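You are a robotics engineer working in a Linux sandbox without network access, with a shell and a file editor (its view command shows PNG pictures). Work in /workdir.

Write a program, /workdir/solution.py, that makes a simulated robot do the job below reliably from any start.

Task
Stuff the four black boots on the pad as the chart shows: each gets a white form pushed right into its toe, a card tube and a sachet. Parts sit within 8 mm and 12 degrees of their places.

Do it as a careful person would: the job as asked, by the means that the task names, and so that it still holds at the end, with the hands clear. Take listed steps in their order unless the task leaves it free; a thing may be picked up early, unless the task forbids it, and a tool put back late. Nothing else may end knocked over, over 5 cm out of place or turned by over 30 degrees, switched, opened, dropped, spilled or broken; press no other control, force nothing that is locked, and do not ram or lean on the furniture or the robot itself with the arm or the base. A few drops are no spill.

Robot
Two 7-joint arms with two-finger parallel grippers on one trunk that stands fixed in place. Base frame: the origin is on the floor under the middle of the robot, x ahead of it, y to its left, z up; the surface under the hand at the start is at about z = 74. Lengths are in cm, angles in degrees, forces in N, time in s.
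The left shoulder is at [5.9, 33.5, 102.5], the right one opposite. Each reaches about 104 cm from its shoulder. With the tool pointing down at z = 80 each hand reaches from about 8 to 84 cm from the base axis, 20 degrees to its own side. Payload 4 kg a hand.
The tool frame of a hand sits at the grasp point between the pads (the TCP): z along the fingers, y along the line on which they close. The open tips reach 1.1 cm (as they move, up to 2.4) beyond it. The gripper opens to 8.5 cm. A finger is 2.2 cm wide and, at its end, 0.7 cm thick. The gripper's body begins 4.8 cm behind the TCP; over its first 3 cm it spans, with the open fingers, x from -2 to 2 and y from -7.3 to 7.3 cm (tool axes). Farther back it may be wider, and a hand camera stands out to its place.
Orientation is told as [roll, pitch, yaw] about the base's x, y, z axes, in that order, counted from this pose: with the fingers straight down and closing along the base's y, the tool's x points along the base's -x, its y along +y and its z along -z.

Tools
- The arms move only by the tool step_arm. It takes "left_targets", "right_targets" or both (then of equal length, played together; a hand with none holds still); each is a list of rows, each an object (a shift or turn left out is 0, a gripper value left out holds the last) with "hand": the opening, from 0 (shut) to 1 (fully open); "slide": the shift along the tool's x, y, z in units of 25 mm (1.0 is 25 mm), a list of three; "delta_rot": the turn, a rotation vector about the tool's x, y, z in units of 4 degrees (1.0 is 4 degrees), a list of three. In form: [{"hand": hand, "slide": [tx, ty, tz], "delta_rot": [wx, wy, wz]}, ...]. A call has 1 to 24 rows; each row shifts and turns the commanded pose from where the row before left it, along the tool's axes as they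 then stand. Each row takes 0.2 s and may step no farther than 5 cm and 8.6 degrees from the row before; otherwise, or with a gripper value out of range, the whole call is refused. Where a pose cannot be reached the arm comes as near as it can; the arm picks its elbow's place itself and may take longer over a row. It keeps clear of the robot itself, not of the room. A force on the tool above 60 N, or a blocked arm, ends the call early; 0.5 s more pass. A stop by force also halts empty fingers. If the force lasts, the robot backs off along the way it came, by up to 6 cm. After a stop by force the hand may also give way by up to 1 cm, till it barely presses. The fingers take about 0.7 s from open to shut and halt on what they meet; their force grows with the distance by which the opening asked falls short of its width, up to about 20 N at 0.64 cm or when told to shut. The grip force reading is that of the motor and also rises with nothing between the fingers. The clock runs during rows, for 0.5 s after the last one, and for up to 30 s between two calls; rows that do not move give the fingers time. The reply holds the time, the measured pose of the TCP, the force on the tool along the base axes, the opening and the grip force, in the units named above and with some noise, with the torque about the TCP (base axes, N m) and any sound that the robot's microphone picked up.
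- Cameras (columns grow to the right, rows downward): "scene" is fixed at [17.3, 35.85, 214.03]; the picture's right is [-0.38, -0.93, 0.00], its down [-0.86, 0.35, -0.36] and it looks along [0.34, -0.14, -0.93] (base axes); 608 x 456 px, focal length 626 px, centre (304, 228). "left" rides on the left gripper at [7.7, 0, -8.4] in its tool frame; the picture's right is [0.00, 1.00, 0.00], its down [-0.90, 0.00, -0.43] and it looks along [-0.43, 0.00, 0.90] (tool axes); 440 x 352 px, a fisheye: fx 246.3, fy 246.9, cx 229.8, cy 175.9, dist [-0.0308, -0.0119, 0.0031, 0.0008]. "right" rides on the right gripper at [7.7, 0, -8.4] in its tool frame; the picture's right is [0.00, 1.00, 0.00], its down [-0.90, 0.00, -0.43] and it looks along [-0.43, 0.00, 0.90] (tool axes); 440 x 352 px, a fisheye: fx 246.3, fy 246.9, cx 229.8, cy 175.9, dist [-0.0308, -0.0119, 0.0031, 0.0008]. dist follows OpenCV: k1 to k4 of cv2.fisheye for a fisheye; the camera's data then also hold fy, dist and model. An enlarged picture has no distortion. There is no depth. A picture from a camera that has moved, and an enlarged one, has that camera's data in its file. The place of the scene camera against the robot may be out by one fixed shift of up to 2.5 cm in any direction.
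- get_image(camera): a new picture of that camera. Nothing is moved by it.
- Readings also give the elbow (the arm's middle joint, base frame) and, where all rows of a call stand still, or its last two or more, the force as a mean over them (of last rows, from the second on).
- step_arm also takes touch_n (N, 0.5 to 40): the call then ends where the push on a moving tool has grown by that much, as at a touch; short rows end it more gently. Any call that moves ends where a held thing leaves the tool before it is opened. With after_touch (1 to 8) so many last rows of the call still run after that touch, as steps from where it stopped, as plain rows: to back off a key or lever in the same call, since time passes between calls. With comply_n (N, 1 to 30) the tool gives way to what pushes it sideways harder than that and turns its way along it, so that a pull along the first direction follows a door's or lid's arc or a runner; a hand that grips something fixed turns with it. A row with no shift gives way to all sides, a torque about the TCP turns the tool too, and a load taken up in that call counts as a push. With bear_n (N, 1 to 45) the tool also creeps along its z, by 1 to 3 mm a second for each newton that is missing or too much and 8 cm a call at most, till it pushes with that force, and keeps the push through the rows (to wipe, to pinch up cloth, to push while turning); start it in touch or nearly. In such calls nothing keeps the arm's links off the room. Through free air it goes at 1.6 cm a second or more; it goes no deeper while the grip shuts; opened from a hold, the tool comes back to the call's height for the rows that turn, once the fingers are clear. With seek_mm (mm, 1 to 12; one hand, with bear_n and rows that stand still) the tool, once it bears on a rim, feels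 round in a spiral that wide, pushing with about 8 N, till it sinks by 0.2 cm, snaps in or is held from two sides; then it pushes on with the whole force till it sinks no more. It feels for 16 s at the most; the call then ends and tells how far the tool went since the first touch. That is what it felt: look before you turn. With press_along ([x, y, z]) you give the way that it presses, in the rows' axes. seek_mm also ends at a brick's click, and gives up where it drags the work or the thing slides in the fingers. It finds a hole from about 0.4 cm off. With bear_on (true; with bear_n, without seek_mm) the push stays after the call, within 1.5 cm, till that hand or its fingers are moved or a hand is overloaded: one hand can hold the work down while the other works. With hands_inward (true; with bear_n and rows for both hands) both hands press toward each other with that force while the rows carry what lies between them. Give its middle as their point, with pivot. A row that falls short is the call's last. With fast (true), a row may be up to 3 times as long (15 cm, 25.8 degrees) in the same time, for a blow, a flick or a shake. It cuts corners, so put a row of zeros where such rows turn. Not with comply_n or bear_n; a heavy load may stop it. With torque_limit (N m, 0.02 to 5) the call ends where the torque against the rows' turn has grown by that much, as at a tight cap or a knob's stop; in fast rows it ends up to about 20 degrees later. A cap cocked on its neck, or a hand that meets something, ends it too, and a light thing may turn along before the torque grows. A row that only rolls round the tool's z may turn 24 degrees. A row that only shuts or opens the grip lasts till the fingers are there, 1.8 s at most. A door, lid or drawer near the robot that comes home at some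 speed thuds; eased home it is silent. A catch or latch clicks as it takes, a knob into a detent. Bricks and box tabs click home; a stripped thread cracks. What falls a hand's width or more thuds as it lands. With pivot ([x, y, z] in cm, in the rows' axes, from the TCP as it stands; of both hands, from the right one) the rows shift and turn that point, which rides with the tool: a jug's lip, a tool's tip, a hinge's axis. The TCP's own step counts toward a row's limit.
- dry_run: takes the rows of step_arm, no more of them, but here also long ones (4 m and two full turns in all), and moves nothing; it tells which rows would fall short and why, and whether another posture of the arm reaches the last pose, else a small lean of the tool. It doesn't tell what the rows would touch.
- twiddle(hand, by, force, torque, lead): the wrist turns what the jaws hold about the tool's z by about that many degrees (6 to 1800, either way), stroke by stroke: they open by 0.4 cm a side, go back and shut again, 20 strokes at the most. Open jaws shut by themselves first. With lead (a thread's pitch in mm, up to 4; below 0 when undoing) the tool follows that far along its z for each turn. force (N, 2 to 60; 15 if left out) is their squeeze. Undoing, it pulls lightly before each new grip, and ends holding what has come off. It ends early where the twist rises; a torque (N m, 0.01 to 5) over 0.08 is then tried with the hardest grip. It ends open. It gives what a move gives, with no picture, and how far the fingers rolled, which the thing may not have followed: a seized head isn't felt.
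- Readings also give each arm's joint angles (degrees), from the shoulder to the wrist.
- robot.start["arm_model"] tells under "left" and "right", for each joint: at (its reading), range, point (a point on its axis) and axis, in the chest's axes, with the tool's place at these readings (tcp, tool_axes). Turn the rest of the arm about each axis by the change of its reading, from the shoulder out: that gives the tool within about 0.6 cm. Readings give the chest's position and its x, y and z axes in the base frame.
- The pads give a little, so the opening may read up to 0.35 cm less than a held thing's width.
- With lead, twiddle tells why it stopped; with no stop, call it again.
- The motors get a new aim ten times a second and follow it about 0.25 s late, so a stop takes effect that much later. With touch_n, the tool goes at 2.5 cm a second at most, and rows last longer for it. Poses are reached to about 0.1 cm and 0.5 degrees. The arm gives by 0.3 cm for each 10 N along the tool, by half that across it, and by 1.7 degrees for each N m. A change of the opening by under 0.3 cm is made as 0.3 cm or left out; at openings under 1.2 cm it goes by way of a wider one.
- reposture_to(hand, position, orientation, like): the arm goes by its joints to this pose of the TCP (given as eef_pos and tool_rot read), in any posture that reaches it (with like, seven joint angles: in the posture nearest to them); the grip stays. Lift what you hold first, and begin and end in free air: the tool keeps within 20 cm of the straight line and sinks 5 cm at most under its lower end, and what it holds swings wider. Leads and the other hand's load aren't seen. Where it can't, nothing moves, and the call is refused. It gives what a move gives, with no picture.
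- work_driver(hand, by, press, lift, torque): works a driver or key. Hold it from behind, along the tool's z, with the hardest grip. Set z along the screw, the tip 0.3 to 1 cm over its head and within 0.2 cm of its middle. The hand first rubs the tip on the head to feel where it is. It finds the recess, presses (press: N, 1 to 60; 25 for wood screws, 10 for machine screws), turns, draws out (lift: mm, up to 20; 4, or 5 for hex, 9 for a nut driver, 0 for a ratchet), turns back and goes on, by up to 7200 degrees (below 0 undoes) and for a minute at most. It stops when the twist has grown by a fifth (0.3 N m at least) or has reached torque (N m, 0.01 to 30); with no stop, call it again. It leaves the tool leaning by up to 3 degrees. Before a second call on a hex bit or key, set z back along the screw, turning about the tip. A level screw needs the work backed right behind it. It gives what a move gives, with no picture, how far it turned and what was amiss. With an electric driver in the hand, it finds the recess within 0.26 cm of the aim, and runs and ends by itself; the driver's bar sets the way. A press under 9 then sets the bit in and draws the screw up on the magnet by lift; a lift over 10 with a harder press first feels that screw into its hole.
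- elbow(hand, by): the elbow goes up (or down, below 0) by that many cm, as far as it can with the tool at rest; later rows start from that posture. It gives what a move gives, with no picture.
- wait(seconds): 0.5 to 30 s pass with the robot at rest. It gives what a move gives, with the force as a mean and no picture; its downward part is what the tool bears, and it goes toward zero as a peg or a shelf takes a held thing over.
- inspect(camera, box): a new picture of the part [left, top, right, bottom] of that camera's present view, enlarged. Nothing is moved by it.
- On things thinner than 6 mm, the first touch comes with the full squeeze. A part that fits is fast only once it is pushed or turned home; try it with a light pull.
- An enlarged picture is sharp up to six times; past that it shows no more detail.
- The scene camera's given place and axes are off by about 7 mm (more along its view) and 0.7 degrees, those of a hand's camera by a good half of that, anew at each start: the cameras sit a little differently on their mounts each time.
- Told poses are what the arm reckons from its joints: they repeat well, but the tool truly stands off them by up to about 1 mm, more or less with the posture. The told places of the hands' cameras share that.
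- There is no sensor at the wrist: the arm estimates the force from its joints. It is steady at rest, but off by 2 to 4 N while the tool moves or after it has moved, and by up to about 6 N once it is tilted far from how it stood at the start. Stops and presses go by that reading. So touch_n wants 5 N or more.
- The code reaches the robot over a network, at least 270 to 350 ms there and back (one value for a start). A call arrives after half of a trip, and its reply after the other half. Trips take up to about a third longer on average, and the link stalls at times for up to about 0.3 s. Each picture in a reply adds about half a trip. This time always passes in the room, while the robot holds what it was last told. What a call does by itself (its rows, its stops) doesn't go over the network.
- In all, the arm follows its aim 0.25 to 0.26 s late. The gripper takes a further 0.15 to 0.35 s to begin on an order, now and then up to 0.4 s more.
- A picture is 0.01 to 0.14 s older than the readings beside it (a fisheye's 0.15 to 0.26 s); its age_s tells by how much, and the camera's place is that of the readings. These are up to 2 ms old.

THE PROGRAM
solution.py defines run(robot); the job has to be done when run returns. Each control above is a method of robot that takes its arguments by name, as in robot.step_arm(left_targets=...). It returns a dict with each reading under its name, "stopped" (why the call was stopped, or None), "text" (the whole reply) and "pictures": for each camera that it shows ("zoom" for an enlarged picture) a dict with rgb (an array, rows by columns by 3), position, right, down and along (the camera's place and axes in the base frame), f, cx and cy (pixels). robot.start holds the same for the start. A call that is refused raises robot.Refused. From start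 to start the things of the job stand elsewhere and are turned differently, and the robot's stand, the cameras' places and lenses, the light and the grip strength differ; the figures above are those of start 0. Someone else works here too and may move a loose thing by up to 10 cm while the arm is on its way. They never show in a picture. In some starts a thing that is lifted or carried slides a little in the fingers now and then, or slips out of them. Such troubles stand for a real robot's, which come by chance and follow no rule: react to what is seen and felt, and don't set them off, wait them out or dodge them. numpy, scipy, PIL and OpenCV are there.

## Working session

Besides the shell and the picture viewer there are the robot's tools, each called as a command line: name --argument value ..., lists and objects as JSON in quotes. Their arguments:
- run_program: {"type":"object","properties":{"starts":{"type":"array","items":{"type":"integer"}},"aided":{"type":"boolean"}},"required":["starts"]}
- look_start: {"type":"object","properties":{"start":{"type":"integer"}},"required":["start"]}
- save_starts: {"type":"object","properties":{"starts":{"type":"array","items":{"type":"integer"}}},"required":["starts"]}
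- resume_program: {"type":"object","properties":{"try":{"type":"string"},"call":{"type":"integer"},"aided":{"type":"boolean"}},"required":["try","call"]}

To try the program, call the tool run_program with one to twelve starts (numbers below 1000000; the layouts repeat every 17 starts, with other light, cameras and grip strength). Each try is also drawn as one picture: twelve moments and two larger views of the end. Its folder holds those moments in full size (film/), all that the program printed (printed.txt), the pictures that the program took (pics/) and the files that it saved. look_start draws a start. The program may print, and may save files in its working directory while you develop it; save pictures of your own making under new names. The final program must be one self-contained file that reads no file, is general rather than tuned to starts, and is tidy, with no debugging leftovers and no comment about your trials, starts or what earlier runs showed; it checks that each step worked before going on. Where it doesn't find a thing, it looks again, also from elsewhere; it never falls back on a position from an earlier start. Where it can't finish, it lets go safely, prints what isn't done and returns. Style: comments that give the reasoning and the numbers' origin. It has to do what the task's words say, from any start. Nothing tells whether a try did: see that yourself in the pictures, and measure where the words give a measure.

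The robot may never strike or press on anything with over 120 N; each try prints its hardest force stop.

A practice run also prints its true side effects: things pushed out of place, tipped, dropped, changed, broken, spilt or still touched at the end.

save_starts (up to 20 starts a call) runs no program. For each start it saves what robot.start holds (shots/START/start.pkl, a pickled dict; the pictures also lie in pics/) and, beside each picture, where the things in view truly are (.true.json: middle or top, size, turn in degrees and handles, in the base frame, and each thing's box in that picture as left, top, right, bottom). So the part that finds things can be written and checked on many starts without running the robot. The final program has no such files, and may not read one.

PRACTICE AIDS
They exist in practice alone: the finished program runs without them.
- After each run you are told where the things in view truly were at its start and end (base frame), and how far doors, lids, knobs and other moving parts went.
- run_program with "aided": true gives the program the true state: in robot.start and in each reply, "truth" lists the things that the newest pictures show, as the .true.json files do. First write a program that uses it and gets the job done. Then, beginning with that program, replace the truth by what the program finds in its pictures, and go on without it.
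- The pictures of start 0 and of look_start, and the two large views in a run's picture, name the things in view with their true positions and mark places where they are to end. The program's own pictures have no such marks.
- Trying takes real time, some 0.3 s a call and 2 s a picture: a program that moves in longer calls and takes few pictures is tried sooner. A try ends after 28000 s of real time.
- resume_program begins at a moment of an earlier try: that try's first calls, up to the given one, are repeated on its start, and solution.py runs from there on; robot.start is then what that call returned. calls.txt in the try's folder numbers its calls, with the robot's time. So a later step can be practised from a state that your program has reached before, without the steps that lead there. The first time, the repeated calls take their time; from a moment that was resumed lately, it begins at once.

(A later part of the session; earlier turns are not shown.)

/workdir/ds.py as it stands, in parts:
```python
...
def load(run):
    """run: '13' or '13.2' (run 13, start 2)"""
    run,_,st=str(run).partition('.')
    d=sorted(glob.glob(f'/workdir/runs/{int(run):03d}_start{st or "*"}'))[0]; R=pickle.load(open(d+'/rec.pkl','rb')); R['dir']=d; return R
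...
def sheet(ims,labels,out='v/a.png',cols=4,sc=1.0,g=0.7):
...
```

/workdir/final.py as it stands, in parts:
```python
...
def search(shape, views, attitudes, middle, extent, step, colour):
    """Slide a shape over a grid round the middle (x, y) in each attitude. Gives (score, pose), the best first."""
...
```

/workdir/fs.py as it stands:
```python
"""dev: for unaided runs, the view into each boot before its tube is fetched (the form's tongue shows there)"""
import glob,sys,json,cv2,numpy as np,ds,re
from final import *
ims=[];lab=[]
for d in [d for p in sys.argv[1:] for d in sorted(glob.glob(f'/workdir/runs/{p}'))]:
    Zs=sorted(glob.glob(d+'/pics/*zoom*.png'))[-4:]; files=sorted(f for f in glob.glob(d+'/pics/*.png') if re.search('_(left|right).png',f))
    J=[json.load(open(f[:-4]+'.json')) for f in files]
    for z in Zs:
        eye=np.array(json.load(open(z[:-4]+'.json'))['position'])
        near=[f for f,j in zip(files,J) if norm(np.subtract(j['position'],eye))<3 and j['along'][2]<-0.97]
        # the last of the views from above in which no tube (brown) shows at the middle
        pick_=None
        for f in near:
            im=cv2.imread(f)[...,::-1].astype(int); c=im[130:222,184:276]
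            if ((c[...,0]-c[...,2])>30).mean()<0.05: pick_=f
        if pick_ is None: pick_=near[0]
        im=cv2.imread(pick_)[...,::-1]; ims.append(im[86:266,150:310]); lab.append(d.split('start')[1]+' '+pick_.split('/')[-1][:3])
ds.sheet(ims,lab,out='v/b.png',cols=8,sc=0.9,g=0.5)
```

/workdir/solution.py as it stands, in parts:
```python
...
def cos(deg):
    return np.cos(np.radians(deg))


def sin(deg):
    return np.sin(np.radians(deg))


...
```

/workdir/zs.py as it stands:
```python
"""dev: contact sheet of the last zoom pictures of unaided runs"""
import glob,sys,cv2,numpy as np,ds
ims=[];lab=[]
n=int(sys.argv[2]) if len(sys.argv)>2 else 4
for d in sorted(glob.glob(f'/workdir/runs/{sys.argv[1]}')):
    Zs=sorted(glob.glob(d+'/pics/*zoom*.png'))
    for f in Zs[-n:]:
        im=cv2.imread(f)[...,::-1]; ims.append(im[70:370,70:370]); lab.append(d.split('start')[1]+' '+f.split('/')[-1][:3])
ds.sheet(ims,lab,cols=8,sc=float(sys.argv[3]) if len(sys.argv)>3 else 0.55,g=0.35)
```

run_program --starts '[171,172,173,174,175,176,177,178,179,180,181,182]'

```text
start 171: the program ran to its end; ended at 909 s after 450 calls; force stops 0; side effects: none; picture: runs/085_start171/film.png
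truly, at the start (base frame, cm): marked boot pad middle [53.9, 26.7, 74.2], turned -91.0 degrees; left black boot middle [54.0, 44.9, 84.2], turned -1.0 degrees; right black boot middle [53.9, 33.7, 84.2], turned -1.0 degrees; left black boot middle [53.7, 19.7, 84.2], turned -1.0 degrees; right black boot middle [53.6, 8.5, 84.2], turned -1.0 degrees; white shoe form middle [41.8, 58.9, 78.9], turned -2.0 degrees; card tube middle [49.7, -7.9, 82.0], turned -117.0 degrees; silica gel sachet middle [35.8, -7.7, 77.1], turned -92.0 degrees; white shoe form middle [41.2, 73.1, 78.9], turned -20.0 degrees; card tube middle [70.1, -25.4, 82.0], turned -46.0 degrees; silica gel sachet middle [35.5, -14.9, 77.1], turned -92.0 degrees; white shoe form middle [62.5, 58.8, 78.9], turned 1.0 degrees; card tube middle [72.5, -12.2, 82.0], turned 126.0 degrees; silica gel sachet middle [40.7, -7.9, 77.1], turned -92.0 degrees; white shoe form middle [64.9, 69.7, 78.9], turned 19.0 degrees; card tube middle [61.4, -8.0, 82.0], turned -68.0 degrees
truly, at the end (base frame, cm): marked boot pad middle [53.9, 26.7, 74.2], turned -91.0 degrees; left black boot middle [54.0, 44.9, 84.2], turned -1.0 degrees; right black boot middle [53.9, 33.7, 84.2], turned -1.0 degrees; left black boot middle [53.7, 19.7, 84.2], turned -1.0 degrees; right black boot middle [53.6, 8.5, 84.2], turned -1.0 degrees; white shoe form middle [57.9, 44.7, 81.4], turned 0.0 degrees; card tube middle [45.9, 45.2, 85.7], turned -118.0 degrees; silica gel sachet middle [45.9, 8.6, 80.3], turned 180.0 degrees; white shoe form middle [57.5, 8.6, 81.4], turned 1.0 degrees; card tube middle [45.5, 8.5, 85.7], turned -45.0 degrees; white shoe form middle [57.7, 33.6, 81.4], turned 0.0 degrees; card tube middle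 [45.6, 19.9, 85.7], turned 109.0 degrees; white shoe form middle [57.8, 19.5, 81.4], turned -1.0 degrees; card tube middle [45.8, 33.6, 85.7], turned -69.0 degrees; left sole middle [52.4, -50.9, 76.7], turned 0.0 degrees; link plate middle [40.2, 86.6, 77.2], turned 0.0 degrees
Done: each boot has its form, tube and sachet.

start 172: the program ran to its end; ended at 860 s after 428 calls; force stops 0; side effects: none; picture: runs/085_start172/film.png
truly, at the start (base frame, cm): marked boot pad middle [52.2, 16.2, 74.2], turned -95.0 degrees; left black boot middle [53.5, 34.3, 84.2], turned -5.0 degrees; right black boot middle [52.6, 23.2, 84.2], turned -5.0 degrees; left black boot middle [51.5, 9.2, 84.2], turned -5.0 degrees; right black boot middle [50.7, -2.0, 84.2], turned -5.0 degrees; white shoe form middle [40.5, 48.5, 78.9], turned -7.0 degrees; card tube middle [56.0, -20.3, 82.0], turned -129.0 degrees; silica gel sachet middle [42.3, -16.2, 77.1], turned -89.0 degrees; white shoe form middle [42.0, 58.7, 78.9], turned -5.0 degrees; card tube middle [53.7, -36.7, 82.0], turned -65.0 degrees; silica gel sachet middle [42.4, -23.4, 77.1], turned -89.0 degrees; white shoe form middle [62.5, 48.4, 78.9], turned -6.0 degrees; card tube middle [66.3, -17.5, 82.0], turned -128.0 degrees; silica gel sachet middle [47.3, -16.1, 77.1], turned -89.0 degrees; white shoe form middle [65.4, 62.0, 78.9], turned 16.0 degrees; card tube middle [62.8, -29.8, 82.0], turned 161.0 degrees
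truly, at the end (base frame, cm): marked boot pad middle [52.2, 16.2, 74.2], turned -95.0 degrees; left black boot middle [53.5, 34.3, 84.2], turned -5.0 degrees; right black boot middle [52.7, 23.2, 84.2], turned -5.0 degrees; left black boot middle [51.5, 9.1, 84.2], turned -4.0 degrees; right black boot middle [50.7, -1.9, 84.2], turned -5.0 degrees; white shoe form middle [57.4, 34.1, 81.4], turned -6.0 degrees; card tube middle [45.3, 35.3, 85.7], turned -149.0 degrees; silica gel sachet middle [43.0, -1.4, 80.3], turned 178.0 degrees; white shoe form middle [56.5, 22.7, 81.4], turned -3.0 degrees; card tube middle [42.6, -1.4, 85.7], turned -69.0 degrees; white shoe form middle [55.4, 8.9, 81.4], turned -5.0 degrees; card tube middle [44.3, 23.7, 85.7], turned -147.0 degrees; white shoe form middle [54.4, -2.4, 81.4], turned -4.0 degrees; card tube middle [43.3, 10.1, 85.7], turned 158.0 degrees; link plate middle [40.2, 76.6, 77.2], turned 0.0 degrees; left sole middle [52.4, -60.9, 76.7], turned 0.0 degrees
Done: each boot has its form, tube and sachet.

start 173: the program ran to its end; ended at 887 s after 440 calls; force stops 0; side effects: none; picture: runs/085_start173/film.png
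truly, at the start (base frame, cm): marked boot pad middle [49.9, 15.7, 74.2], turned -88.0 degrees; left black boot middle [49.3, 33.8, 84.2], turned 2.0 degrees; right black boot middle [49.6, 22.7, 84.2], turned 2.0 degrees; left black boot middle [50.0, 8.6, 84.2], turned 2.0 degrees; right black boot middle [50.3, -2.5, 84.2], turned 2.0 degrees; white shoe form middle [42.0, 47.6, 78.9], turned 7.0 degrees; card tube middle [54.2, -16.6, 82.0], turned -111.0 degrees; silica gel sachet middle [39.4, -17.9, 77.1], turned -102.0 degrees; white shoe form middle [42.4, 62.3, 78.9], turned -1.0 degrees; card tube middle [63.4, -31.1, 82.0], turned -89.0 degrees; silica gel sachet middle [38.0, -25.0, 77.1], turned -102.0 degrees; white shoe form middle [65.0, 47.4, 78.9], turned -2.0 degrees; card tube middle [71.7, -10.7, 82.0], turned 166.0 degrees; silica gel sachet middle [44.3, -18.9, 77.1], turned -102.0 degrees; white shoe form middle [68.8, 60.9, 78.9], turned 4.0 degrees; card tube middle [73.7, -20.0, 82.0], turned 107.0 degrees
truly, at the end (base frame, cm): marked boot pad middle [49.9, 15.7, 74.2], turned -88.0 degrees; left black boot middle [49.3, 33.8, 84.2], turned 2.0 degrees; right black boot middle [49.7, 22.7, 84.2], turned 2.0 degrees; left black boot middle [50.1, 8.7, 84.2], turned 1.0 degrees; right black boot middle [50.3, -2.3, 84.2], turned 0.0 degrees; white shoe form middle [54.2, -2.3, 81.4], turned 3.0 degrees; card tube middle [40.8, 33.6, 85.7], turned -95.0 degrees; silica gel sachet middle [42.7, -2.1, 80.3], turned -180.0 degrees; white shoe form middle [53.4, 33.9, 81.4], turned 0.0 degrees; card tube middle [42.4, -2.2, 85.7], turned -89.0 degrees; white shoe form middle [53.5, 22.7, 81.4], turned 2.0 degrees; card tube middle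 [41.4, 22.2, 85.7], turned -162.0 degrees; white shoe form middle [54.2, 8.6, 81.4], turned 0.0 degrees; card tube middle [41.6, 8.8, 85.7], turned 107.0 degrees; link plate middle [40.2, 76.6, 77.2], turned 0.0 degrees; left sole middle [52.4, -60.9, 76.7], turned 0.0 degrees
Done: each boot has its form, tube and sachet.

start 174: the program ran to its end; ended at 871 s after 436 calls; force stops 0; side effects: none; picture: runs/085_start174/film.png
truly, at the start (base frame, cm): marked boot pad middle [48.4, 22.3, 74.2], turned -89.0 degrees; left black boot middle [48.1, 40.4, 84.2], turned 1.0 degrees; right black boot middle [48.3, 29.3, 84.2], turned 1.0 degrees; left black boot middle [48.4, 15.2, 84.2], turned 1.0 degrees; right black boot middle [48.6, 4.1, 84.2], turned 1.0 degrees; white shoe form middle [34.6, 53.0, 78.9], turned 3.0 degrees; card tube middle [51.8, -14.0, 82.0], turned -74.0 degrees; silica gel sachet middle [29.6, -11.7, 77.1], turned -78.0 degrees; white shoe form middle [36.8, 63.8, 78.9], turned -9.0 degrees; card tube middle [54.9, -26.0, 82.0], turned 41.0 degrees; silica gel sachet middle [31.0, -18.8, 77.1], turned -78.0 degrees; white shoe form middle [55.4, 53.1, 78.9], turned -2.0 degrees; card tube middle [60.2, -8.5, 82.0], turned 77.0 degrees; silica gel sachet middle [34.4, -10.7, 77.1], turned -78.0 degrees; white shoe form middle [67.6, 63.1, 78.9], turned -1.0 degrees; card tube middle [73.5, -14.4, 82.0], turned -43.0 degrees
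truly, at the end (base frame, cm): marked boot pad middle [48.5, 22.3, 74.2], turned -89.0 degrees; left black boot middle [48.2, 40.6, 84.2], turned 0.0 degrees; right black boot middle [48.3, 29.3, 84.2], turned 1.0 degrees; left black boot middle [48.5, 15.3, 84.2], turned 1.0 degrees; right black boot middle [48.6, 4.1, 84.2], turned 1.0 degrees; white shoe form middle [52.1, 40.6, 81.4], turned -1.0 degrees; card tube middle [40.2, 29.2, 85.7], turned -74.0 degrees; silica gel sachet middle [40.5, 4.0, 80.3], turned -180.0 degrees; white shoe form middle [52.1, 29.2, 81.4], turned 2.0 degrees; card tube middle [40.3, 15.4, 85.7], turned 56.0 degrees; white shoe form middle [52.4, 15.3, 81.4], turned 0.0 degrees; card tube middle [39.9, 40.6, 85.7], turned 76.0 degrees; white shoe form middle [52.5, 4.1, 81.4], turned 2.0 degrees; card tube middle [40.2, 3.9, 85.7], turned -43.0 degrees; left sole middle [47.4, -55.9, 76.7], turned 0.0 degrees; link plate middle [35.2, 81.6, 77.2], turned 0.0 degrees
Done: each boot has its form, tube and sachet.

start 175: the program ran to its end; ended at 936 s after 455 calls; force stops 0; side effects: none; picture: runs/085_start175/film.png
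truly, at the start (base frame, cm): marked boot pad middle [57.2, 11.8, 74.2], turned -92.0 degrees; left black boot middle [57.8, 30.0, 84.2], turned -2.0 degrees; right black boot middle [57.4, 18.8, 84.2], turned -2.0 degrees; left black boot middle [56.9, 4.8, 84.2], turned -2.0 degrees; right black boot middle [56.5, -6.3, 84.2], turned -2.0 degrees; white shoe form middle [46.9, 43.0, 78.9], turned 3.0 degrees; card tube middle [80.6, -16.3, 82.0], turned -4.0 degrees; silica gel sachet middle [50.1, -19.1, 77.1], turned -90.0 degrees; white shoe form middle [46.2, 57.1, 78.9], turned 3.0 degrees; card tube middle [61.9, -38.5, 82.0], turned 13.0 degrees; silica gel sachet middle [50.2, -26.3, 77.1], turned -90.0 degrees; white shoe form middle [66.2, 44.3, 78.9], turned 0.0 degrees; card tube middle [82.4, -28.1, 82.0], turned -163.0 degrees; silica gel sachet middle [55.1, -19.0, 77.1], turned -90.0 degrees; white shoe form middle [67.5, 55.0, 78.9], turned -3.0 degrees; card tube middle [64.0, -23.1, 82.0], turned -104.0 degrees
truly, at the end (base frame, cm): marked boot pad middle [57.2, 11.9, 74.2], turned -92.0 degrees; left black boot middle [57.8, 30.0, 84.2], turned -2.0 degrees; right black boot middle [57.4, 19.0, 84.2], turned -3.0 degrees; left black boot middle [57.0, 5.0, 84.2], turned -2.0 degrees; right black boot middle [56.5, -6.3, 84.2], turned -3.0 degrees; white shoe form middle [60.5, -6.4, 81.4], turned -2.0 degrees; card tube middle [49.2, 19.1, 85.7], turned 8.0 degrees; silica gel sachet middle [48.7, -6.1, 80.3], turned -2.0 degrees; white shoe form middle [61.7, 29.8, 81.4], turned -3.0 degrees; card tube middle [48.8, 5.5, 85.7], turned 12.0 degrees; white shoe form middle [61.3, 18.7, 81.4], turned -2.0 degrees; card tube middle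 [48.3, -6.1, 85.7], turned -137.0 degrees; white shoe form middle [60.9, 4.8, 81.4], turned -3.0 degrees; card tube middle [49.5, 30.6, 85.7], turned -107.0 degrees; link plate middle [45.2, 71.6, 77.2], turned 0.0 degrees; link pin middle [44.5, 76.6, 77.4], turned -90.0 degrees
Trouble: the tube slipped out.
Trouble: the tube slipped out.
Done: each boot has its form, tube and sachet.

start 176: the program ran to its end; ended at 861 s after 439 calls; force stops 0; side effects: none; picture: runs/085_start176/film.png
truly, at the start (base frame, cm): marked boot pad middle [53.6, 16.7, 74.2], turned -89.0 degrees; left black boot middle [53.1, 34.9, 84.2], turned 1.0 degrees; right black boot middle [53.4, 23.8, 84.2], turned 1.0 degrees; left black boot middle [53.7, 9.7, 84.2], turned 1.0 degrees; right black boot middle [54.0, -1.4, 84.2], turned 1.0 degrees; white shoe form middle [40.1, 48.2, 78.9], turned 3.0 degrees; card tube middle [55.3, -17.4, 82.0], turned 152.0 degrees; silica gel sachet middle [37.0, -14.5, 77.1], turned -100.0 degrees; white shoe form middle [41.2, 59.7, 78.9], turned -2.0 degrees; card tube middle [47.7, -31.9, 82.0], turned -139.0 degrees; silica gel sachet middle [35.8, -21.6, 77.1], turned -100.0 degrees; white shoe form middle [62.3, 48.9, 78.9], turned 3.0 degrees; card tube middle [67.2, -13.8, 82.0], turned 19.0 degrees; silica gel sachet middle [41.9, -15.3, 77.1], turned -100.0 degrees; white shoe form middle [66.9, 59.1, 78.9], turned 10.0 degrees; card tube middle [66.0, -29.5, 82.0], turned -71.0 degrees
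truly, at the end (base frame, cm): marked boot pad middle [53.7, 16.7, 74.2], turned -89.0 degrees; left black boot middle [53.1, 34.9, 84.2], turned 1.0 degrees; right black boot middle [53.4, 23.7, 84.2], turned 2.0 degrees; left black boot middle [53.8, 9.7, 84.2], turned 2.0 degrees; right black boot middle [54.1, -1.5, 84.2], turned 1.0 degrees; white shoe form middle [57.1, 35.0, 81.4], turned 0.0 degrees; card tube middle [45.0, 34.8, 85.7], turned -163.0 degrees; silica gel sachet middle [46.3, -1.8, 80.3], turned -178.0 degrees; white shoe form middle [57.3, 23.7, 81.4], turned 3.0 degrees; card tube middle [45.8, 9.5, 85.7], turned -136.0 degrees; white shoe form middle [57.6, 9.9, 81.4], turned 1.0 degrees; card tube middle [45.0, 23.2, 85.7], turned -9.0 degrees; white shoe form middle [58.0, -1.4, 81.4], turned 2.0 degrees; card tube middle [45.9, -1.7, 85.7], turned -70.0 degrees; link plate middle [40.2, 76.6, 77.2], turned 0.0 degrees; left sole middle [52.4, -60.9, 76.7], turned 0.0 degrees
Done: each boot has its form, tube and sachet.

start 177: the program ran to its end; ended at 935 s after 481 calls; force stops 0; side effects: none; picture: runs/085_start177/film.png
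truly, at the start (base frame, cm): marked boot pad middle [59.5, 17.1, 74.2], turned -90.0 degrees; left black boot middle [59.3, 35.3, 84.2], turned 0.0 degrees; right black boot middle [59.4, 24.1, 84.2], turned 0.0 degrees; left black boot middle [59.5, 10.1, 84.2], turned 0.0 degrees; right black boot middle [59.6, -1.1, 84.2], turned 0.0 degrees; white shoe form middle [51.3, 48.3, 78.9], turned 1.0 degrees; card tube middle [72.6, -15.3, 82.0], turned -163.0 degrees; silica gel sachet middle [48.0, -18.3, 77.1], turned -76.0 degrees; white shoe form middle [52.1, 58.5, 78.9], turned -7.0 degrees; card tube middle [63.0, -28.2, 82.0], turned -94.0 degrees; silica gel sachet middle [49.8, -25.2, 77.1], turned -76.0 degrees; white shoe form middle [71.7, 47.2, 78.9], turned 0.0 degrees; card tube middle [83.2, -11.9, 82.0], turned 82.0 degrees; silica gel sachet middle [52.8, -17.0, 77.1], turned -76.0 degrees; white shoe form middle [72.8, 61.0, 78.9], turned 6.0 degrees; card tube middle [82.4, -20.7, 82.0], turned -158.0 degrees
truly, at the end (base frame, cm): marked boot pad middle [59.6, 17.1, 74.2], turned -90.0 degrees; left black boot middle [59.3, 35.3, 84.2], turned 0.0 degrees; right black boot middle [59.4, 24.1, 84.2], turned 0.0 degrees; left black boot middle [59.5, 10.1, 84.2], turned 1.0 degrees; right black boot middle [59.6, -1.1, 84.2], turned 0.0 degrees; white shoe form middle [63.1, 35.3, 81.4], turned 1.0 degrees; card tube middle [51.1, 35.4, 85.7], turned -164.0 degrees; silica gel sachet middle [52.1, -1.2, 80.3], turned -179.0 degrees; white shoe form middle [63.2, 24.1, 81.4], turned 1.0 degrees; card tube middle [51.4, 24.0, 85.7], turned -108.0 degrees; white shoe form middle [63.6, 10.0, 81.4], turned -1.0 degrees; card tube middle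 [51.6, 10.2, 85.7], turned 7.0 degrees; white shoe form middle [63.5, -0.9, 81.4], turned 1.0 degrees; card tube middle [51.7, -1.2, 85.7], turned -18.0 degrees; link plate middle [50.2, 76.6, 77.2], turned 0.0 degrees; size plug middle [57.7, 76.8, 76.3], turned -90.0 degrees
Trouble: the tube slipped out.
Trouble: the tube slipped out.
Done: each boot has its form, tube and sachet.

start 178: the program ran to its end; ended at 830 s after 423 calls; force stops 0; side effects: none; picture: runs/085_start178/film.png
truly, at the start (base frame, cm): marked boot pad middle [57.2, 21.5, 74.2], turned -90.0 degrees; left black boot middle [57.1, 39.7, 84.2], turned 0.0 degrees; right black boot middle [57.1, 28.5, 84.2], turned 0.0 degrees; left black boot middle [57.1, 14.5, 84.2], turned 0.0 degrees; right black boot middle [57.1, 3.3, 84.2], turned 0.0 degrees; white shoe form middle [45.7, 51.8, 78.9], turned -1.0 degrees; card tube middle [60.9, -11.5, 82.0], turned -163.0 degrees; silica gel sachet middle [42.1, -15.9, 77.1], turned -85.0 degrees; white shoe form middle [45.5, 63.5, 78.9], turned -16.0 degrees; card tube middle [60.2, -24.5, 82.0], turned -81.0 degrees; silica gel sachet middle [42.7, -23.1, 77.1], turned -85.0 degrees; white shoe form middle [67.6, 53.9, 78.9], turned 2.0 degrees; card tube middle [85.5, -3.2, 82.0], turned -133.0 degrees; silica gel sachet middle [47.1, -15.5, 77.1], turned -85.0 degrees; white shoe form middle [64.0, 64.3, 78.9], turned -4.0 degrees; card tube middle [78.4, -19.4, 82.0], turned -69.0 degrees
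truly, at the end (base frame, cm): marked boot pad middle [57.2, 21.5, 74.2], turned -90.0 degrees; left black boot middle [57.2, 39.8, 84.2], turned -1.0 degrees; right black boot middle [57.1, 28.5, 84.2], turned 0.0 degrees; left black boot middle [57.1, 14.5, 84.2], turned 0.0 degrees; right black boot middle [57.1, 3.3, 84.2], turned 0.0 degrees; card tube middle [49.0, 40.2, 85.7], turned -119.0 degrees; silica gel sachet middle [49.0, 3.2, 80.3], turned -179.0 degrees; card tube middle [49.1, 28.6, 85.7], turned -96.0 degrees; white shoe form middle [60.9, 14.6, 81.4], turned -1.0 degrees; card tube middle [48.7, 3.3, 85.7], turned -104.0 degrees; white shoe form middle [60.9, 3.3, 81.4], turned 1.0 degrees; card tube middle [49.0, 14.6, 85.7], turned -39.0 degrees; link plate middle [45.2, 81.6, 77.2], turned 0.0 degrees; left sole middle [57.4, -55.9, 76.7], turned 0.0 degrees; size plug middle [52.7, 81.8, 76.3], turned -90.0 degrees; link pin middle [44.5, 86.6, 77.4], turned -90.0 degrees
Done: each boot has its form, tube and sachet.

start 179: the program ran to its end; ended at 811 s after 408 calls; force stops 0; side effects: none; picture: runs/085_start179/film.png
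truly, at the start (base frame, cm): marked boot pad middle [53.9, 21.8, 74.2], turned -87.0 degrees; left black boot middle [52.9, 39.9, 84.2], turned 3.0 degrees; right black boot middle [53.5, 28.8, 84.2], turned 3.0 degrees; left black boot middle [54.1, 14.8, 84.2], turned 3.0 degrees; right black boot middle [54.6, 3.6, 84.2], turned 3.0 degrees; white shoe form middle [46.7, 53.0, 78.9], turned -1.0 degrees; card tube middle [66.6, -11.9, 82.0], turned -79.0 degrees; silica gel sachet middle [42.0, -13.1, 77.1], turned -60.0 degrees; white shoe form middle [46.1, 67.1, 78.9], turned 2.0 degrees; card tube middle [63.4, -23.3, 82.0], turned 99.0 degrees; silica gel sachet middle [45.5, -19.3, 77.1], turned -60.0 degrees; white shoe form middle [68.4, 53.7, 78.9], turned 1.0 degrees; card tube middle [77.6, -4.5, 82.0], turned 178.0 degrees; silica gel sachet middle [46.3, -10.6, 77.1], turned -60.0 degrees; white shoe form middle [66.4, 68.1, 78.9], turned 24.0 degrees; card tube middle [81.2, -13.4, 82.0], turned -50.0 degrees
truly, at the end (base frame, cm): marked boot pad middle [53.9, 21.8, 74.2], turned -87.0 degrees; left black boot middle [53.0, 39.9, 84.2], turned 3.0 degrees; right black boot middle [53.5, 28.8, 84.2], turned 3.0 degrees; left black boot middle [54.1, 14.7, 84.2], turned 3.0 degrees; right black boot middle [54.6, 3.6, 84.2], turned 3.0 degrees; card tube middle [44.8, 39.7, 85.7], turned -38.0 degrees; card tube middle [46.0, 14.6, 85.7], turned 102.0 degrees; white shoe form middle [58.6, 3.8, 81.4], turned 4.0 degrees; card tube middle [45.3, 28.4, 85.7], turned 167.0 degrees; silica gel sachet middle [46.9, 3.1, 80.3], turned -177.0 degrees; white shoe form middle [58.0, 15.0, 81.4], turned 2.0 degrees; card tube middle [46.5, 3.2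, 85.7], turned -46.0 degrees; link plate middle [45.2, 81.6, 77.2], turned 0.0 degrees; left sole middle [57.4, -55.9, 76.7], turned 0.0 degrees; size plug middle [52.7, 81.8, 76.3], turned -90.0 degrees; link pin middle [44.5, 86.6, 77.4], turned -90.0 degrees
Done: each boot has its form, tube and sachet.

start 180: the program ran to its end; ended at 916 s after 440 calls; force stops 0; side effects: none; picture: runs/085_start180/film.png
truly, at the start (base frame, cm): marked boot pad middle [47.2, 26.5, 74.2], turned -90.0 degrees; left black boot middle [47.1, 44.7, 84.2], turned 0.0 degrees; right black boot middle [47.1, 33.5, 84.2], turned 0.0 degrees; left black boot middle [47.1, 19.5, 84.2], turned 0.0 degrees; right black boot middle [47.1, 8.3, 84.2], turned 0.0 degrees; white shoe form middle [36.6, 58.4, 78.9], turned 1.0 degrees; card tube middle [48.9, -6.9, 82.0], turned 105.0 degrees; silica gel sachet middle [35.0, -9.9, 77.1], turned -100.0 degrees; white shoe form middle [37.5, 69.4, 78.9], turned 4.0 degrees; card tube middle [46.7, -27.0, 82.0], turned 95.0 degrees; silica gel sachet middle [33.8, -17.0, 77.1], turned -100.0 degrees; white shoe form middle [57.8, 58.8, 78.9], turned -3.0 degrees; card tube middle [66.5, -4.1, 82.0], turned 151.0 degrees; silica gel sachet middle [39.9, -10.8, 77.1], turned -100.0 degrees; white shoe form middle [57.0, 70.0, 78.9], turned -18.0 degrees; card tube middle [56.9, -16.2, 82.0], turned 41.0 degrees
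truly, at the end (base frame, cm): marked boot pad middle [47.2, 26.5, 74.2], turned -90.0 degrees; left black boot middle [47.1, 44.7, 84.2], turned 0.0 degrees; right black boot middle [47.1, 33.5, 84.2], turned 0.0 degrees; left black boot middle [47.1, 19.4, 84.2], turned 0.0 degrees; right black boot middle [47.1, 8.3, 84.2], turned 0.0 degrees; white shoe form middle [51.0, 33.4, 81.4], turned 1.0 degrees; card tube middle [39.2, 44.8, 85.7], turned 104.0 degrees; silica gel sachet middle [39.4, 8.4, 80.3], turned -180.0 degrees; white shoe form middle [51.2, 44.6, 81.4], turned -1.0 degrees; card tube middle [38.9, 8.4, 85.7], turned 76.0 degrees; white shoe form middle [51.0, 19.4, 81.4], turned 0.0 degrees; card tube middle [38.9, 19.3, 85.7], turned -179.0 degrees; white shoe form middle [51.0, 8.2, 81.4], turned 1.0 degrees; card tube middle [38.9, 33.3, 85.7], turned 86.0 degrees; left sole middle [47.4, -50.9, 76.7], turned 0.0 degrees
Trouble: the form slipped out.
Done: each boot has its form, tube and sachet.

start 181: the program ran to its end; ended at 905 s after 453 calls; force stops 0; side effects: none; picture: runs/085_start181/film.png
truly, at the start (base frame, cm): marked boot pad middle [55.0, 16.5, 74.2], turned -90.0 degrees; left black boot middle [54.9, 34.7, 84.2], turned 0.0 degrees; right black boot middle [54.9, 23.6, 84.2], turned 0.0 degrees; left black boot middle [54.9, 9.5, 84.2], turned 0.0 degrees; right black boot middle [54.9, -1.6, 84.2], turned 0.0 degrees; white shoe form middle [42.1, 48.4, 78.9], turned -3.0 degrees; card tube middle [54.2, -19.6, 82.0], turned -83.0 degrees; silica gel sachet middle [40.5, -16.7, 77.1], turned -101.0 degrees; white shoe form middle [41.5, 59.6, 78.9], turned -7.0 degrees; card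 tube middle [63.0, -21.1, 82.0], turned -173.0 degrees; silica gel sachet middle [39.1, -23.8, 77.1], turned -101.0 degrees; white shoe form middle [62.5, 47.0, 78.9], turned -4.0 degrees; card tube middle [62.8, -12.4, 82.0], turned -137.0 degrees; silica gel sachet middle [45.4, -17.7, 77.1], turned -101.0 degrees; white shoe form middle [62.7, 58.4, 78.9], turned -5.0 degrees; card tube middle [62.2, -36.2, 82.0], turned -24.0 degrees
truly, at the end (base frame, cm): marked boot pad middle [55.0, 16.5, 74.2], turned -90.0 degrees; left black boot middle [55.0, 34.7, 84.2], turned 0.0 degrees; right black boot middle [54.9, 23.6, 84.2], turned 0.0 degrees; left black boot middle [54.9, 9.6, 84.2], turned 0.0 degrees; right black boot middle [54.9, -1.6, 84.2], turned 0.0 degrees; white shoe form middle [59.0, 23.6, 81.4], turned 1.0 degrees; card tube middle [46.8, 23.3, 85.7], turned -46.0 degrees; silica gel sachet middle [47.3, -1.7, 80.3], turned -180.0 degrees; white shoe form middle [59.0, 34.7, 81.4], turned -1.0 degrees; card tube middle [46.6, 9.7, 85.7], turned -173.0 degrees; white shoe form middle [58.9, 9.5, 81.4], turned -1.0 degrees; card tube middle [46.7, 34.7, 85.7], turned -75.0 degrees; white shoe form middle [58.9, -1.5, 81.4], turned 1.0 degrees; card tube middle [46.9, -1.7, 85.7], turned -20.0 degrees; link plate middle [40.2, 76.6, 77.2], turned 0.0 degrees; left sole middle [52.4, -60.9, 76.7], turned 0.0 degrees
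Trouble: the tube slipped out.
Done: each boot has its form, tube and sachet.

start 182: the program ran to its end; ended at 843 s after 413 calls; force stops 0; side effects: none; picture: runs/085_start182/film.png
truly, at the start (base frame, cm): marked boot pad middle [46.1, 12.3, 74.2], turned -90.0 degrees; left black boot middle [46.0, 30.5, 84.2], turned 0.0 degrees; right black boot middle [46.0, 19.3, 84.2], turned 0.0 degrees; left black boot middle [46.0, 5.3, 84.2], turned 0.0 degrees; right black boot middle [46.1, -5.9, 84.2], turned 0.0 degrees; white shoe form middle [37.4, 42.6, 78.9], turned 1.0 degrees; card tube middle [58.8, -21.5, 82.0], turned -115.0 degrees; silica gel sachet middle [35.0, -19.7, 77.1], turned -99.0 degrees; white shoe form middle [35.8, 54.9, 78.9], turned -16.0 degrees; card tube middle [48.9, -27.8, 82.0], turned -29.0 degrees; silica gel sachet middle [33.8, -26.8, 77.1], turned -99.0 degrees; white shoe form middle [55.4, 43.0, 78.9], turned 3.0 degrees; card tube middle [74.2, -15.1, 82.0], turned 80.0 degrees; silica gel sachet middle [39.9, -20.5, 77.1], turned -99.0 degrees; white shoe form middle [60.1, 55.6, 78.9], turned -8.0 degrees; card tube middle [55.2, -37.5, 82.0], turned -30.0 degrees
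truly, at the end (base frame, cm): marked boot pad middle [46.1, 12.3, 74.2], turned -90.0 degrees; left black boot middle [46.0, 30.5, 84.2], turned 0.0 degrees; right black boot middle [46.0, 19.3, 84.2], turned 0.0 degrees; left black boot middle [46.1, 5.3, 84.2], turned 0.0 degrees; right black boot middle [46.1, -5.6, 84.2], turned -2.0 degrees; white shoe form middle [49.9, -5.7, 81.4], turned -2.0 degrees; card tube middle [37.7, 30.6, 85.7], turned -116.0 degrees; silica gel sachet middle [38.3, -5.4, 80.3], turned 178.0 degrees; white shoe form middle [50.0, 30.4, 81.4], turned 0.0 degrees; card tube middle [37.9, 19.2, 85.7], turned -28.0 degrees; white shoe form middle [49.9, 19.2, 81.4], turned 1.0 degrees; card tube middle [38.0, 5.4, 85.7], turned 79.0 degrees; silica gel sachet middle [38.4, 5.6, 80.3], turned 180.0 degrees; white shoe form middle [50.1, 5.2, 81.4], turned -2.0 degrees; card tube middle [37.9, -5.4, 85.7], turned -31.0 degrees; left sole middle [47.4, -65.9, 76.7], turned 0.0 degrees
Done: each boot has its form, tube and sachet.
```

```bash
cd /workdir; cp solution.py fallback8.py; python zs.py '085*' 4 0.5; python fs.py 085_start178 085_start179; cat > meas85.py <<'E'
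import numpy as np
D={
171:([(54.0,44.9,-1),(53.9,33.7,-1),(53.7,19.7,-1),(53.6,8.5,-1)],[(57.9,44.7,0),(57.5,8.6,1),(57.7,33.6,0),(57.8,19.5,-1)],[(45.9,45.2),(45.5,8.5),(45.6,19.9),(45.8,33.6)],[(45.9,8.6,180)]),
172:([(53.5,34.3,-5),(52.7,23.2,-5),(51.5,9.1,-4),(50.7,-1.9,-5)],[(57.4,34.1,-6),(56.5,22.7,-3),(55.4,8.9,-5),(54.4,-2.4,-4)],[(45.3,35.3),(42.6,-1.4),(44.3,23.7),(43.3,10.1)],[(43.0,-1.4,178)]),
173:([(49.3,33.8,2),(49.7,22.7,2),(50.1,8.7,1),(50.3,-2.3,0)],[(54.2,-2.3,3),(53.4,33.9,0),(53.5,22.7,2),(54.2,8.6,0)],[(40.8,33.6),(42.4,-2.2),(41.4,22.2),(41.6,8.8)],[(42.7,-2.1,-180)]),
174:([(48.2,40.6,0),(48.3,29.3,1),(48.5,15.3,1),(48.6,4.1,1)],[(52.1,40.6,-1),(52.1,29.2,2),(52.4,15.3,0),(52.5,4.1,2)],[(40.2,29.2),(40.3,15.4),(39.9,40.6),(40.2,3.9)],[(40.5,4.0,-180)]),
175:([(57.8,30.0,-2),(57.4,19.0,-3),(57.0,5.0,-2),(56.5,-6.3,-3)],[(60.5,-6.4,-2),(61.7,29.8,-3),(61.3,18.7,-2),(60.9,4.8,-3)],[(49.2,19.1),(48.8,5.5),(48.3,-6.1),(49.5,30.6)],[(48.7,-6.1,-2)]),
176:([(53.1,34.9,1),(53.4,23.7,2),(53.8,9.7,2),(54.1,-1.5,1)],[(57.1,35.0,0),(57.3,23.7,3),(57.6,9.9,1),(58.0,-1.4,2)],[(45.0,34.8),(45.8,9.5),(45.0,23.2),(45.9,-1.7)],[(46.3,-1.8,-178)]),
177:([(59.3,35.3,0),(59.4,24.1,0),(59.5,10.1,1),(59.6,-1.1,0)],[(63.1,35.3,1),(63.2,24.1,1),(63.6,10.0,-1),(63.5,-.9,1)],[(51.1,35.4),(51.4,24.0),(51.6,10.2),(51.7,-1.2)],[(52.1,-1.2,-179)]),
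178:([(57.2,39.8,-1),(57.1,28.5,0),(57.1,14.5,0),(57.1,3.3,0)],[(60.9,14.6,-1),(60.9,3.3,1)],[(49.0,40.2),(49.1,28.6),(48.7,3.3),(49.0,14.6)],[(49.0,3.2,-179)]),
179:([(53.0,39.9,3),(53.5,28.8,3),(54.1,14.7,3),(54.6,3.6,3)],[(58.6,3.8,4),(58.0,15.0,2)],[(44.8,39.7),(46.0,14.6),(45.3,28.4),(46.5,3.2)],[(46.9,3.1,-177)]),
180:([(47.1,44.7,0),(47.1,33.5,0),(47.1,19.4,0),(47.1,8.3,0)],[(51.0,33.4,1),(51.2,44.6,-1),(51.0,19.4,0),(51.0,8.2,1)],[(39.2,44.8),(38.9,8.4),(38.9,19.3),(38.9,33.3)],[(39.4,8.4,-180)]),
181:([(55.0,34.7,0),(54.9,23.6,0),(54.9,9.6,0),(54.9,-1.6,0)],[(59.0,23.6,1),(59.0,34.7,-1),(58.9,9.5,-1),(58.9,-1.5,1)],[(46.8,23.3),(46.6,9.7),(46.7,34.7),(46.9,-1.7)],[(47.3,-1.7,-180)]),
182:([(46.0,30.5,0),(46.0,19.3,0),(46.1,5.3,0),(46.1,-5.6,-2)],[(49.9,-5.7,-2),(50.0,30.4,0),(49.9,19.2,1),(50.1,5.2,-2)],[(37.7,30.6),(37.9,19.2),(38.0,5.4),(37.9,-5.4)],[(38.3,-5.4,178),(38.4,5.6,180)]),
}
def rel(B,p):
    b=min(B,key=lambda b:abs(b[1]-p[1])); a=np.radians(b[2]); d=np.subtract(p[:2],b[:2])
    return np.array([d[0]*np.cos(a)+d[1]*np.sin(a),-d[0]*np.sin(a)+d[1]*np.cos(a)]), ((p[2]-b[2]+90)%180-90 if len(p)>2 else 0)
for s,(B,F,T,S) in D.items():
    f=[rel(B,p) for p in F]; t=[rel(B,p) for p in T]; c=[rel(B,p) for p in S]
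    print(s,'form x',[round(float(r[0][0]),1) for r in f],'tube off %.2f'%max(np.hypot(r[0][0]+8.1,r[0][1]) for r in t),'sachet off (seen) %.2f'%max(np.hypot(r[0][0]+8.1,r[0][1]) for r in c),'(tube+0.4) %.2f'%max(np.hypot(r[0][0]+8.5,r[0][1]) for r in t),'turn',max(abs(r[1]) for r in c))
E
python meas85.py
```

```text
171 form x [3.9, 3.9, 3.8, 4.1] tube off 0.24 sachet off (seen) 0.40 (tube+0.4) 0.47 turn 1
172 form x [3.9, 3.8, 3.9, 3.7] tube off 0.45 sachet off (seen) 0.42 (tube+0.4) 0.49 turn 3
173 form x [3.9, 4.1, 3.8, 4.1] tube off 0.47 sachet off (seen) 0.54 (tube+0.4) 0.61 turn 0
174 form x [3.9, 3.8, 3.9, 3.9] tube off 0.31 sachet off (seen) 0.04 (tube+0.4) 0.40 turn 1
175 form x [4.0, 3.9, 3.9, 3.9] tube off 0.38 sachet off (seen) 0.37 (tube+0.4) 0.45 turn 1
176 form x [4.0, 3.9, 3.8, 3.9] tube off 0.37 sachet off (seen) 0.34 (tube+0.4) 0.50 turn 1
177 form x [3.8, 3.8, 4.1, 3.9] tube off 0.31 sachet off (seen) 0.61 (tube+0.4) 0.65 turn 1
178 form x [3.8, 3.8] tube off 0.30 sachet off (seen) 0.10 (tube+0.4) 0.51 turn 1
179 form x [4.0, 3.9] tube off 0.32 sachet off (seen) 0.40 (tube+0.4) 0.52 turn 0
180 form x [3.9, 4.1, 3.9, 3.9] tube off 0.22 sachet off (seen) 0.41 (tube+0.4) 0.61 turn 0
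181 form x [4.1, 4.0, 4.0, 4.0] tube off 0.30 sachet off (seen) 0.51 (tube+0.4) 0.51 turn 0
182 form x [3.8, 4.0, 3.9, 4.0] tube off 0.22 sachet off (seen) 0.50 (tube+0.4) 0.41 turn 0
```

View /workdir/v/a.png

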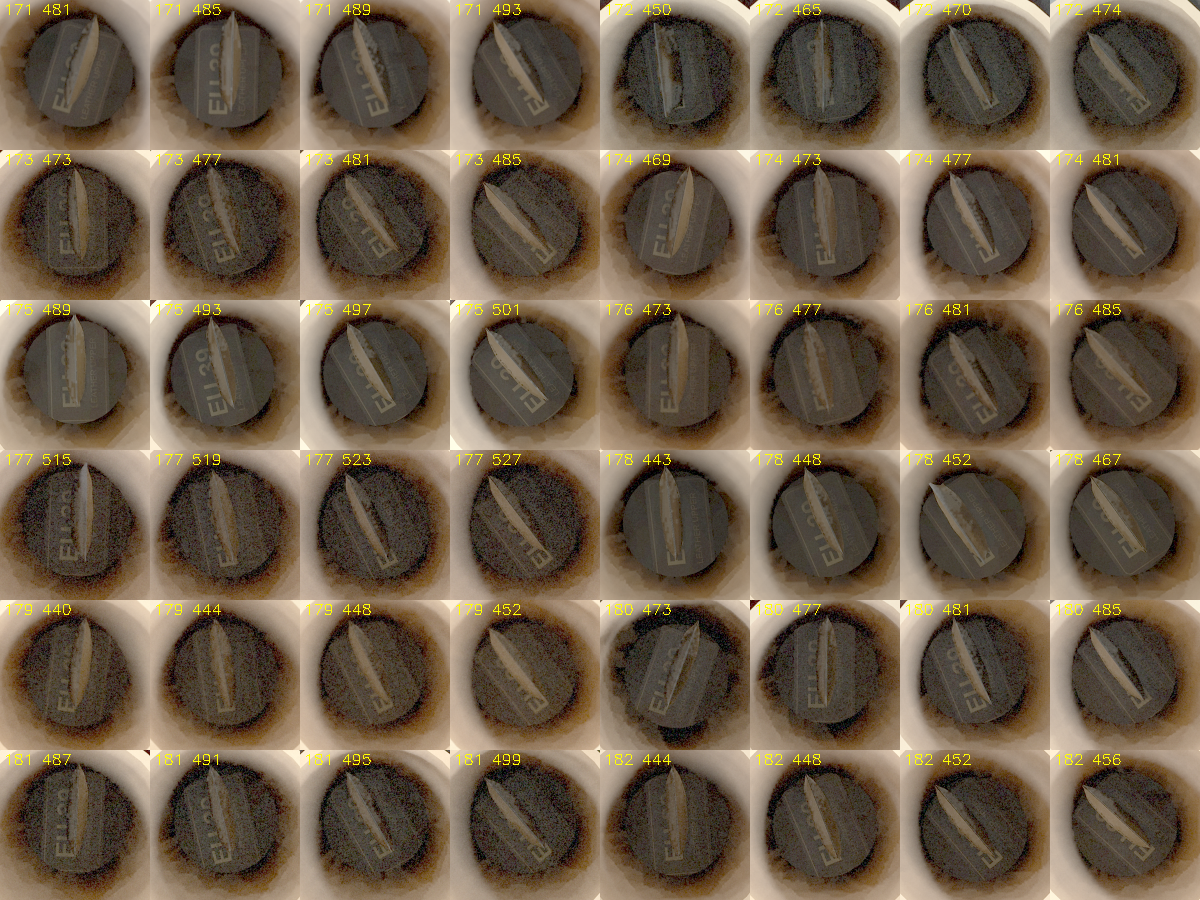

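View /workdir/v/b.png

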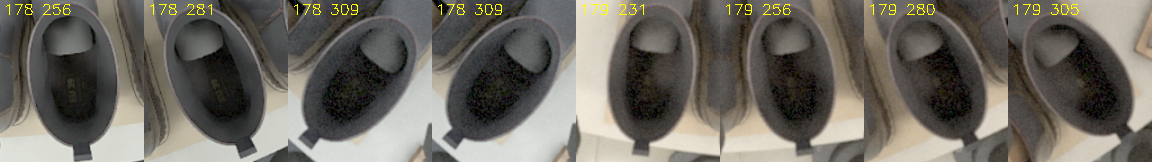

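```bash
cd /workdir; python - <<'E'
import glob,json,cv2,numpy as np,ds,re
ims=[];lab=[]
for s in (172,178):
    for f in sorted(glob.glob(f'runs/085_start{s}/pics/*zoom*.png'))[-5:]:
        j=json.load(open(f[:-4]+'.json'))
        ims.append(cv2.imread(f)[70:370,70:370,::-1]); lab.append(f"{s} {f.split('/')[-1][:3]} y={j['position'][1]:.0f}")
fs=sorted(f for f in glob.glob('runs/085_start178/pics/*.png') if re.search('_(left|right).png',f))
for f in fs:
    j=json.load(open(f[:-4]+'.json')); n=int(f.split('/')[-1][:3])
    if 200<n<250 and abs(j['position'][1]-40)<3 and j['along'][2]<-0.97:
        ims.append(cv2.resize(cv2.imread(f)[86:266,140:320,::-1],(300,300))); lab.append(f"178 {n} y={j['position'][1]:.0f}")
ds.sheet(ims,lab,cols=5,sc=0.75,g=0.4)
E
```

```text
(no output)
```

View /workdir/v/a.png

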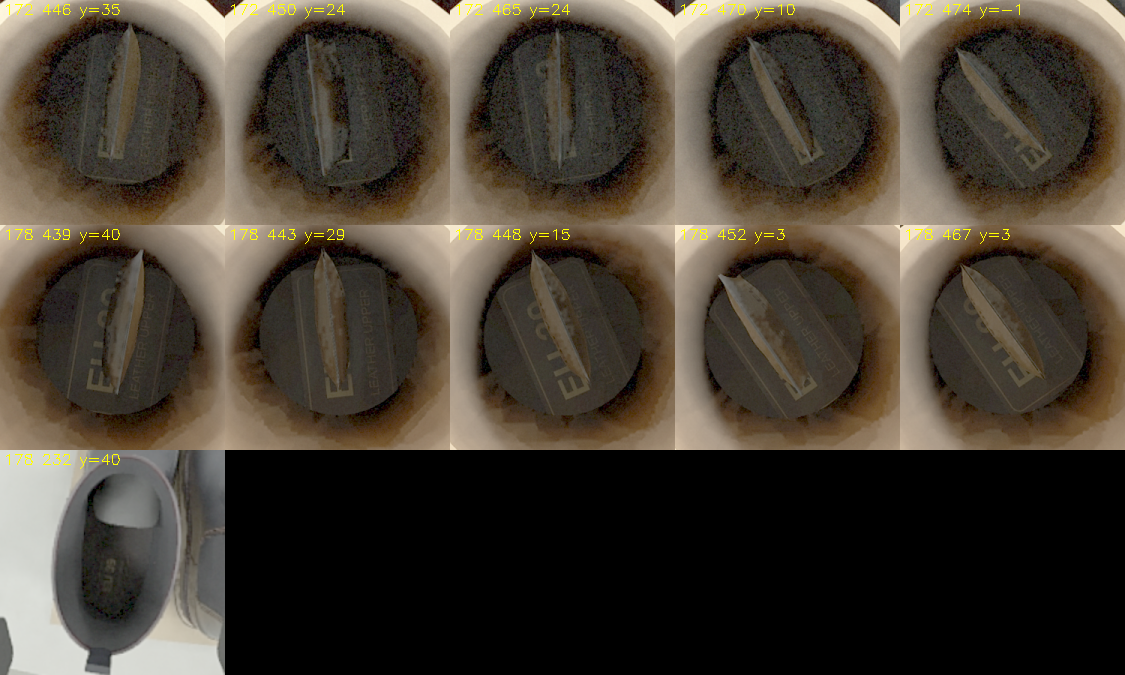

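```bash
cd /workdir; cmp solution.py fallback8.py && echo same; grep -nE "open\(|pickle|imwrite|imread|truth|np\.load|json|print\(" solution.py; python -m pyflakes solution.py 2>&1 | head
```

```text
same
1799:                print(f"Trouble: {trouble}.")
1823:        print("Not done: " + "; ".join(undone) + "." if undone else "Done: each boot has its form, tube and sachet.")
python3.13: No module named pyflakes
```

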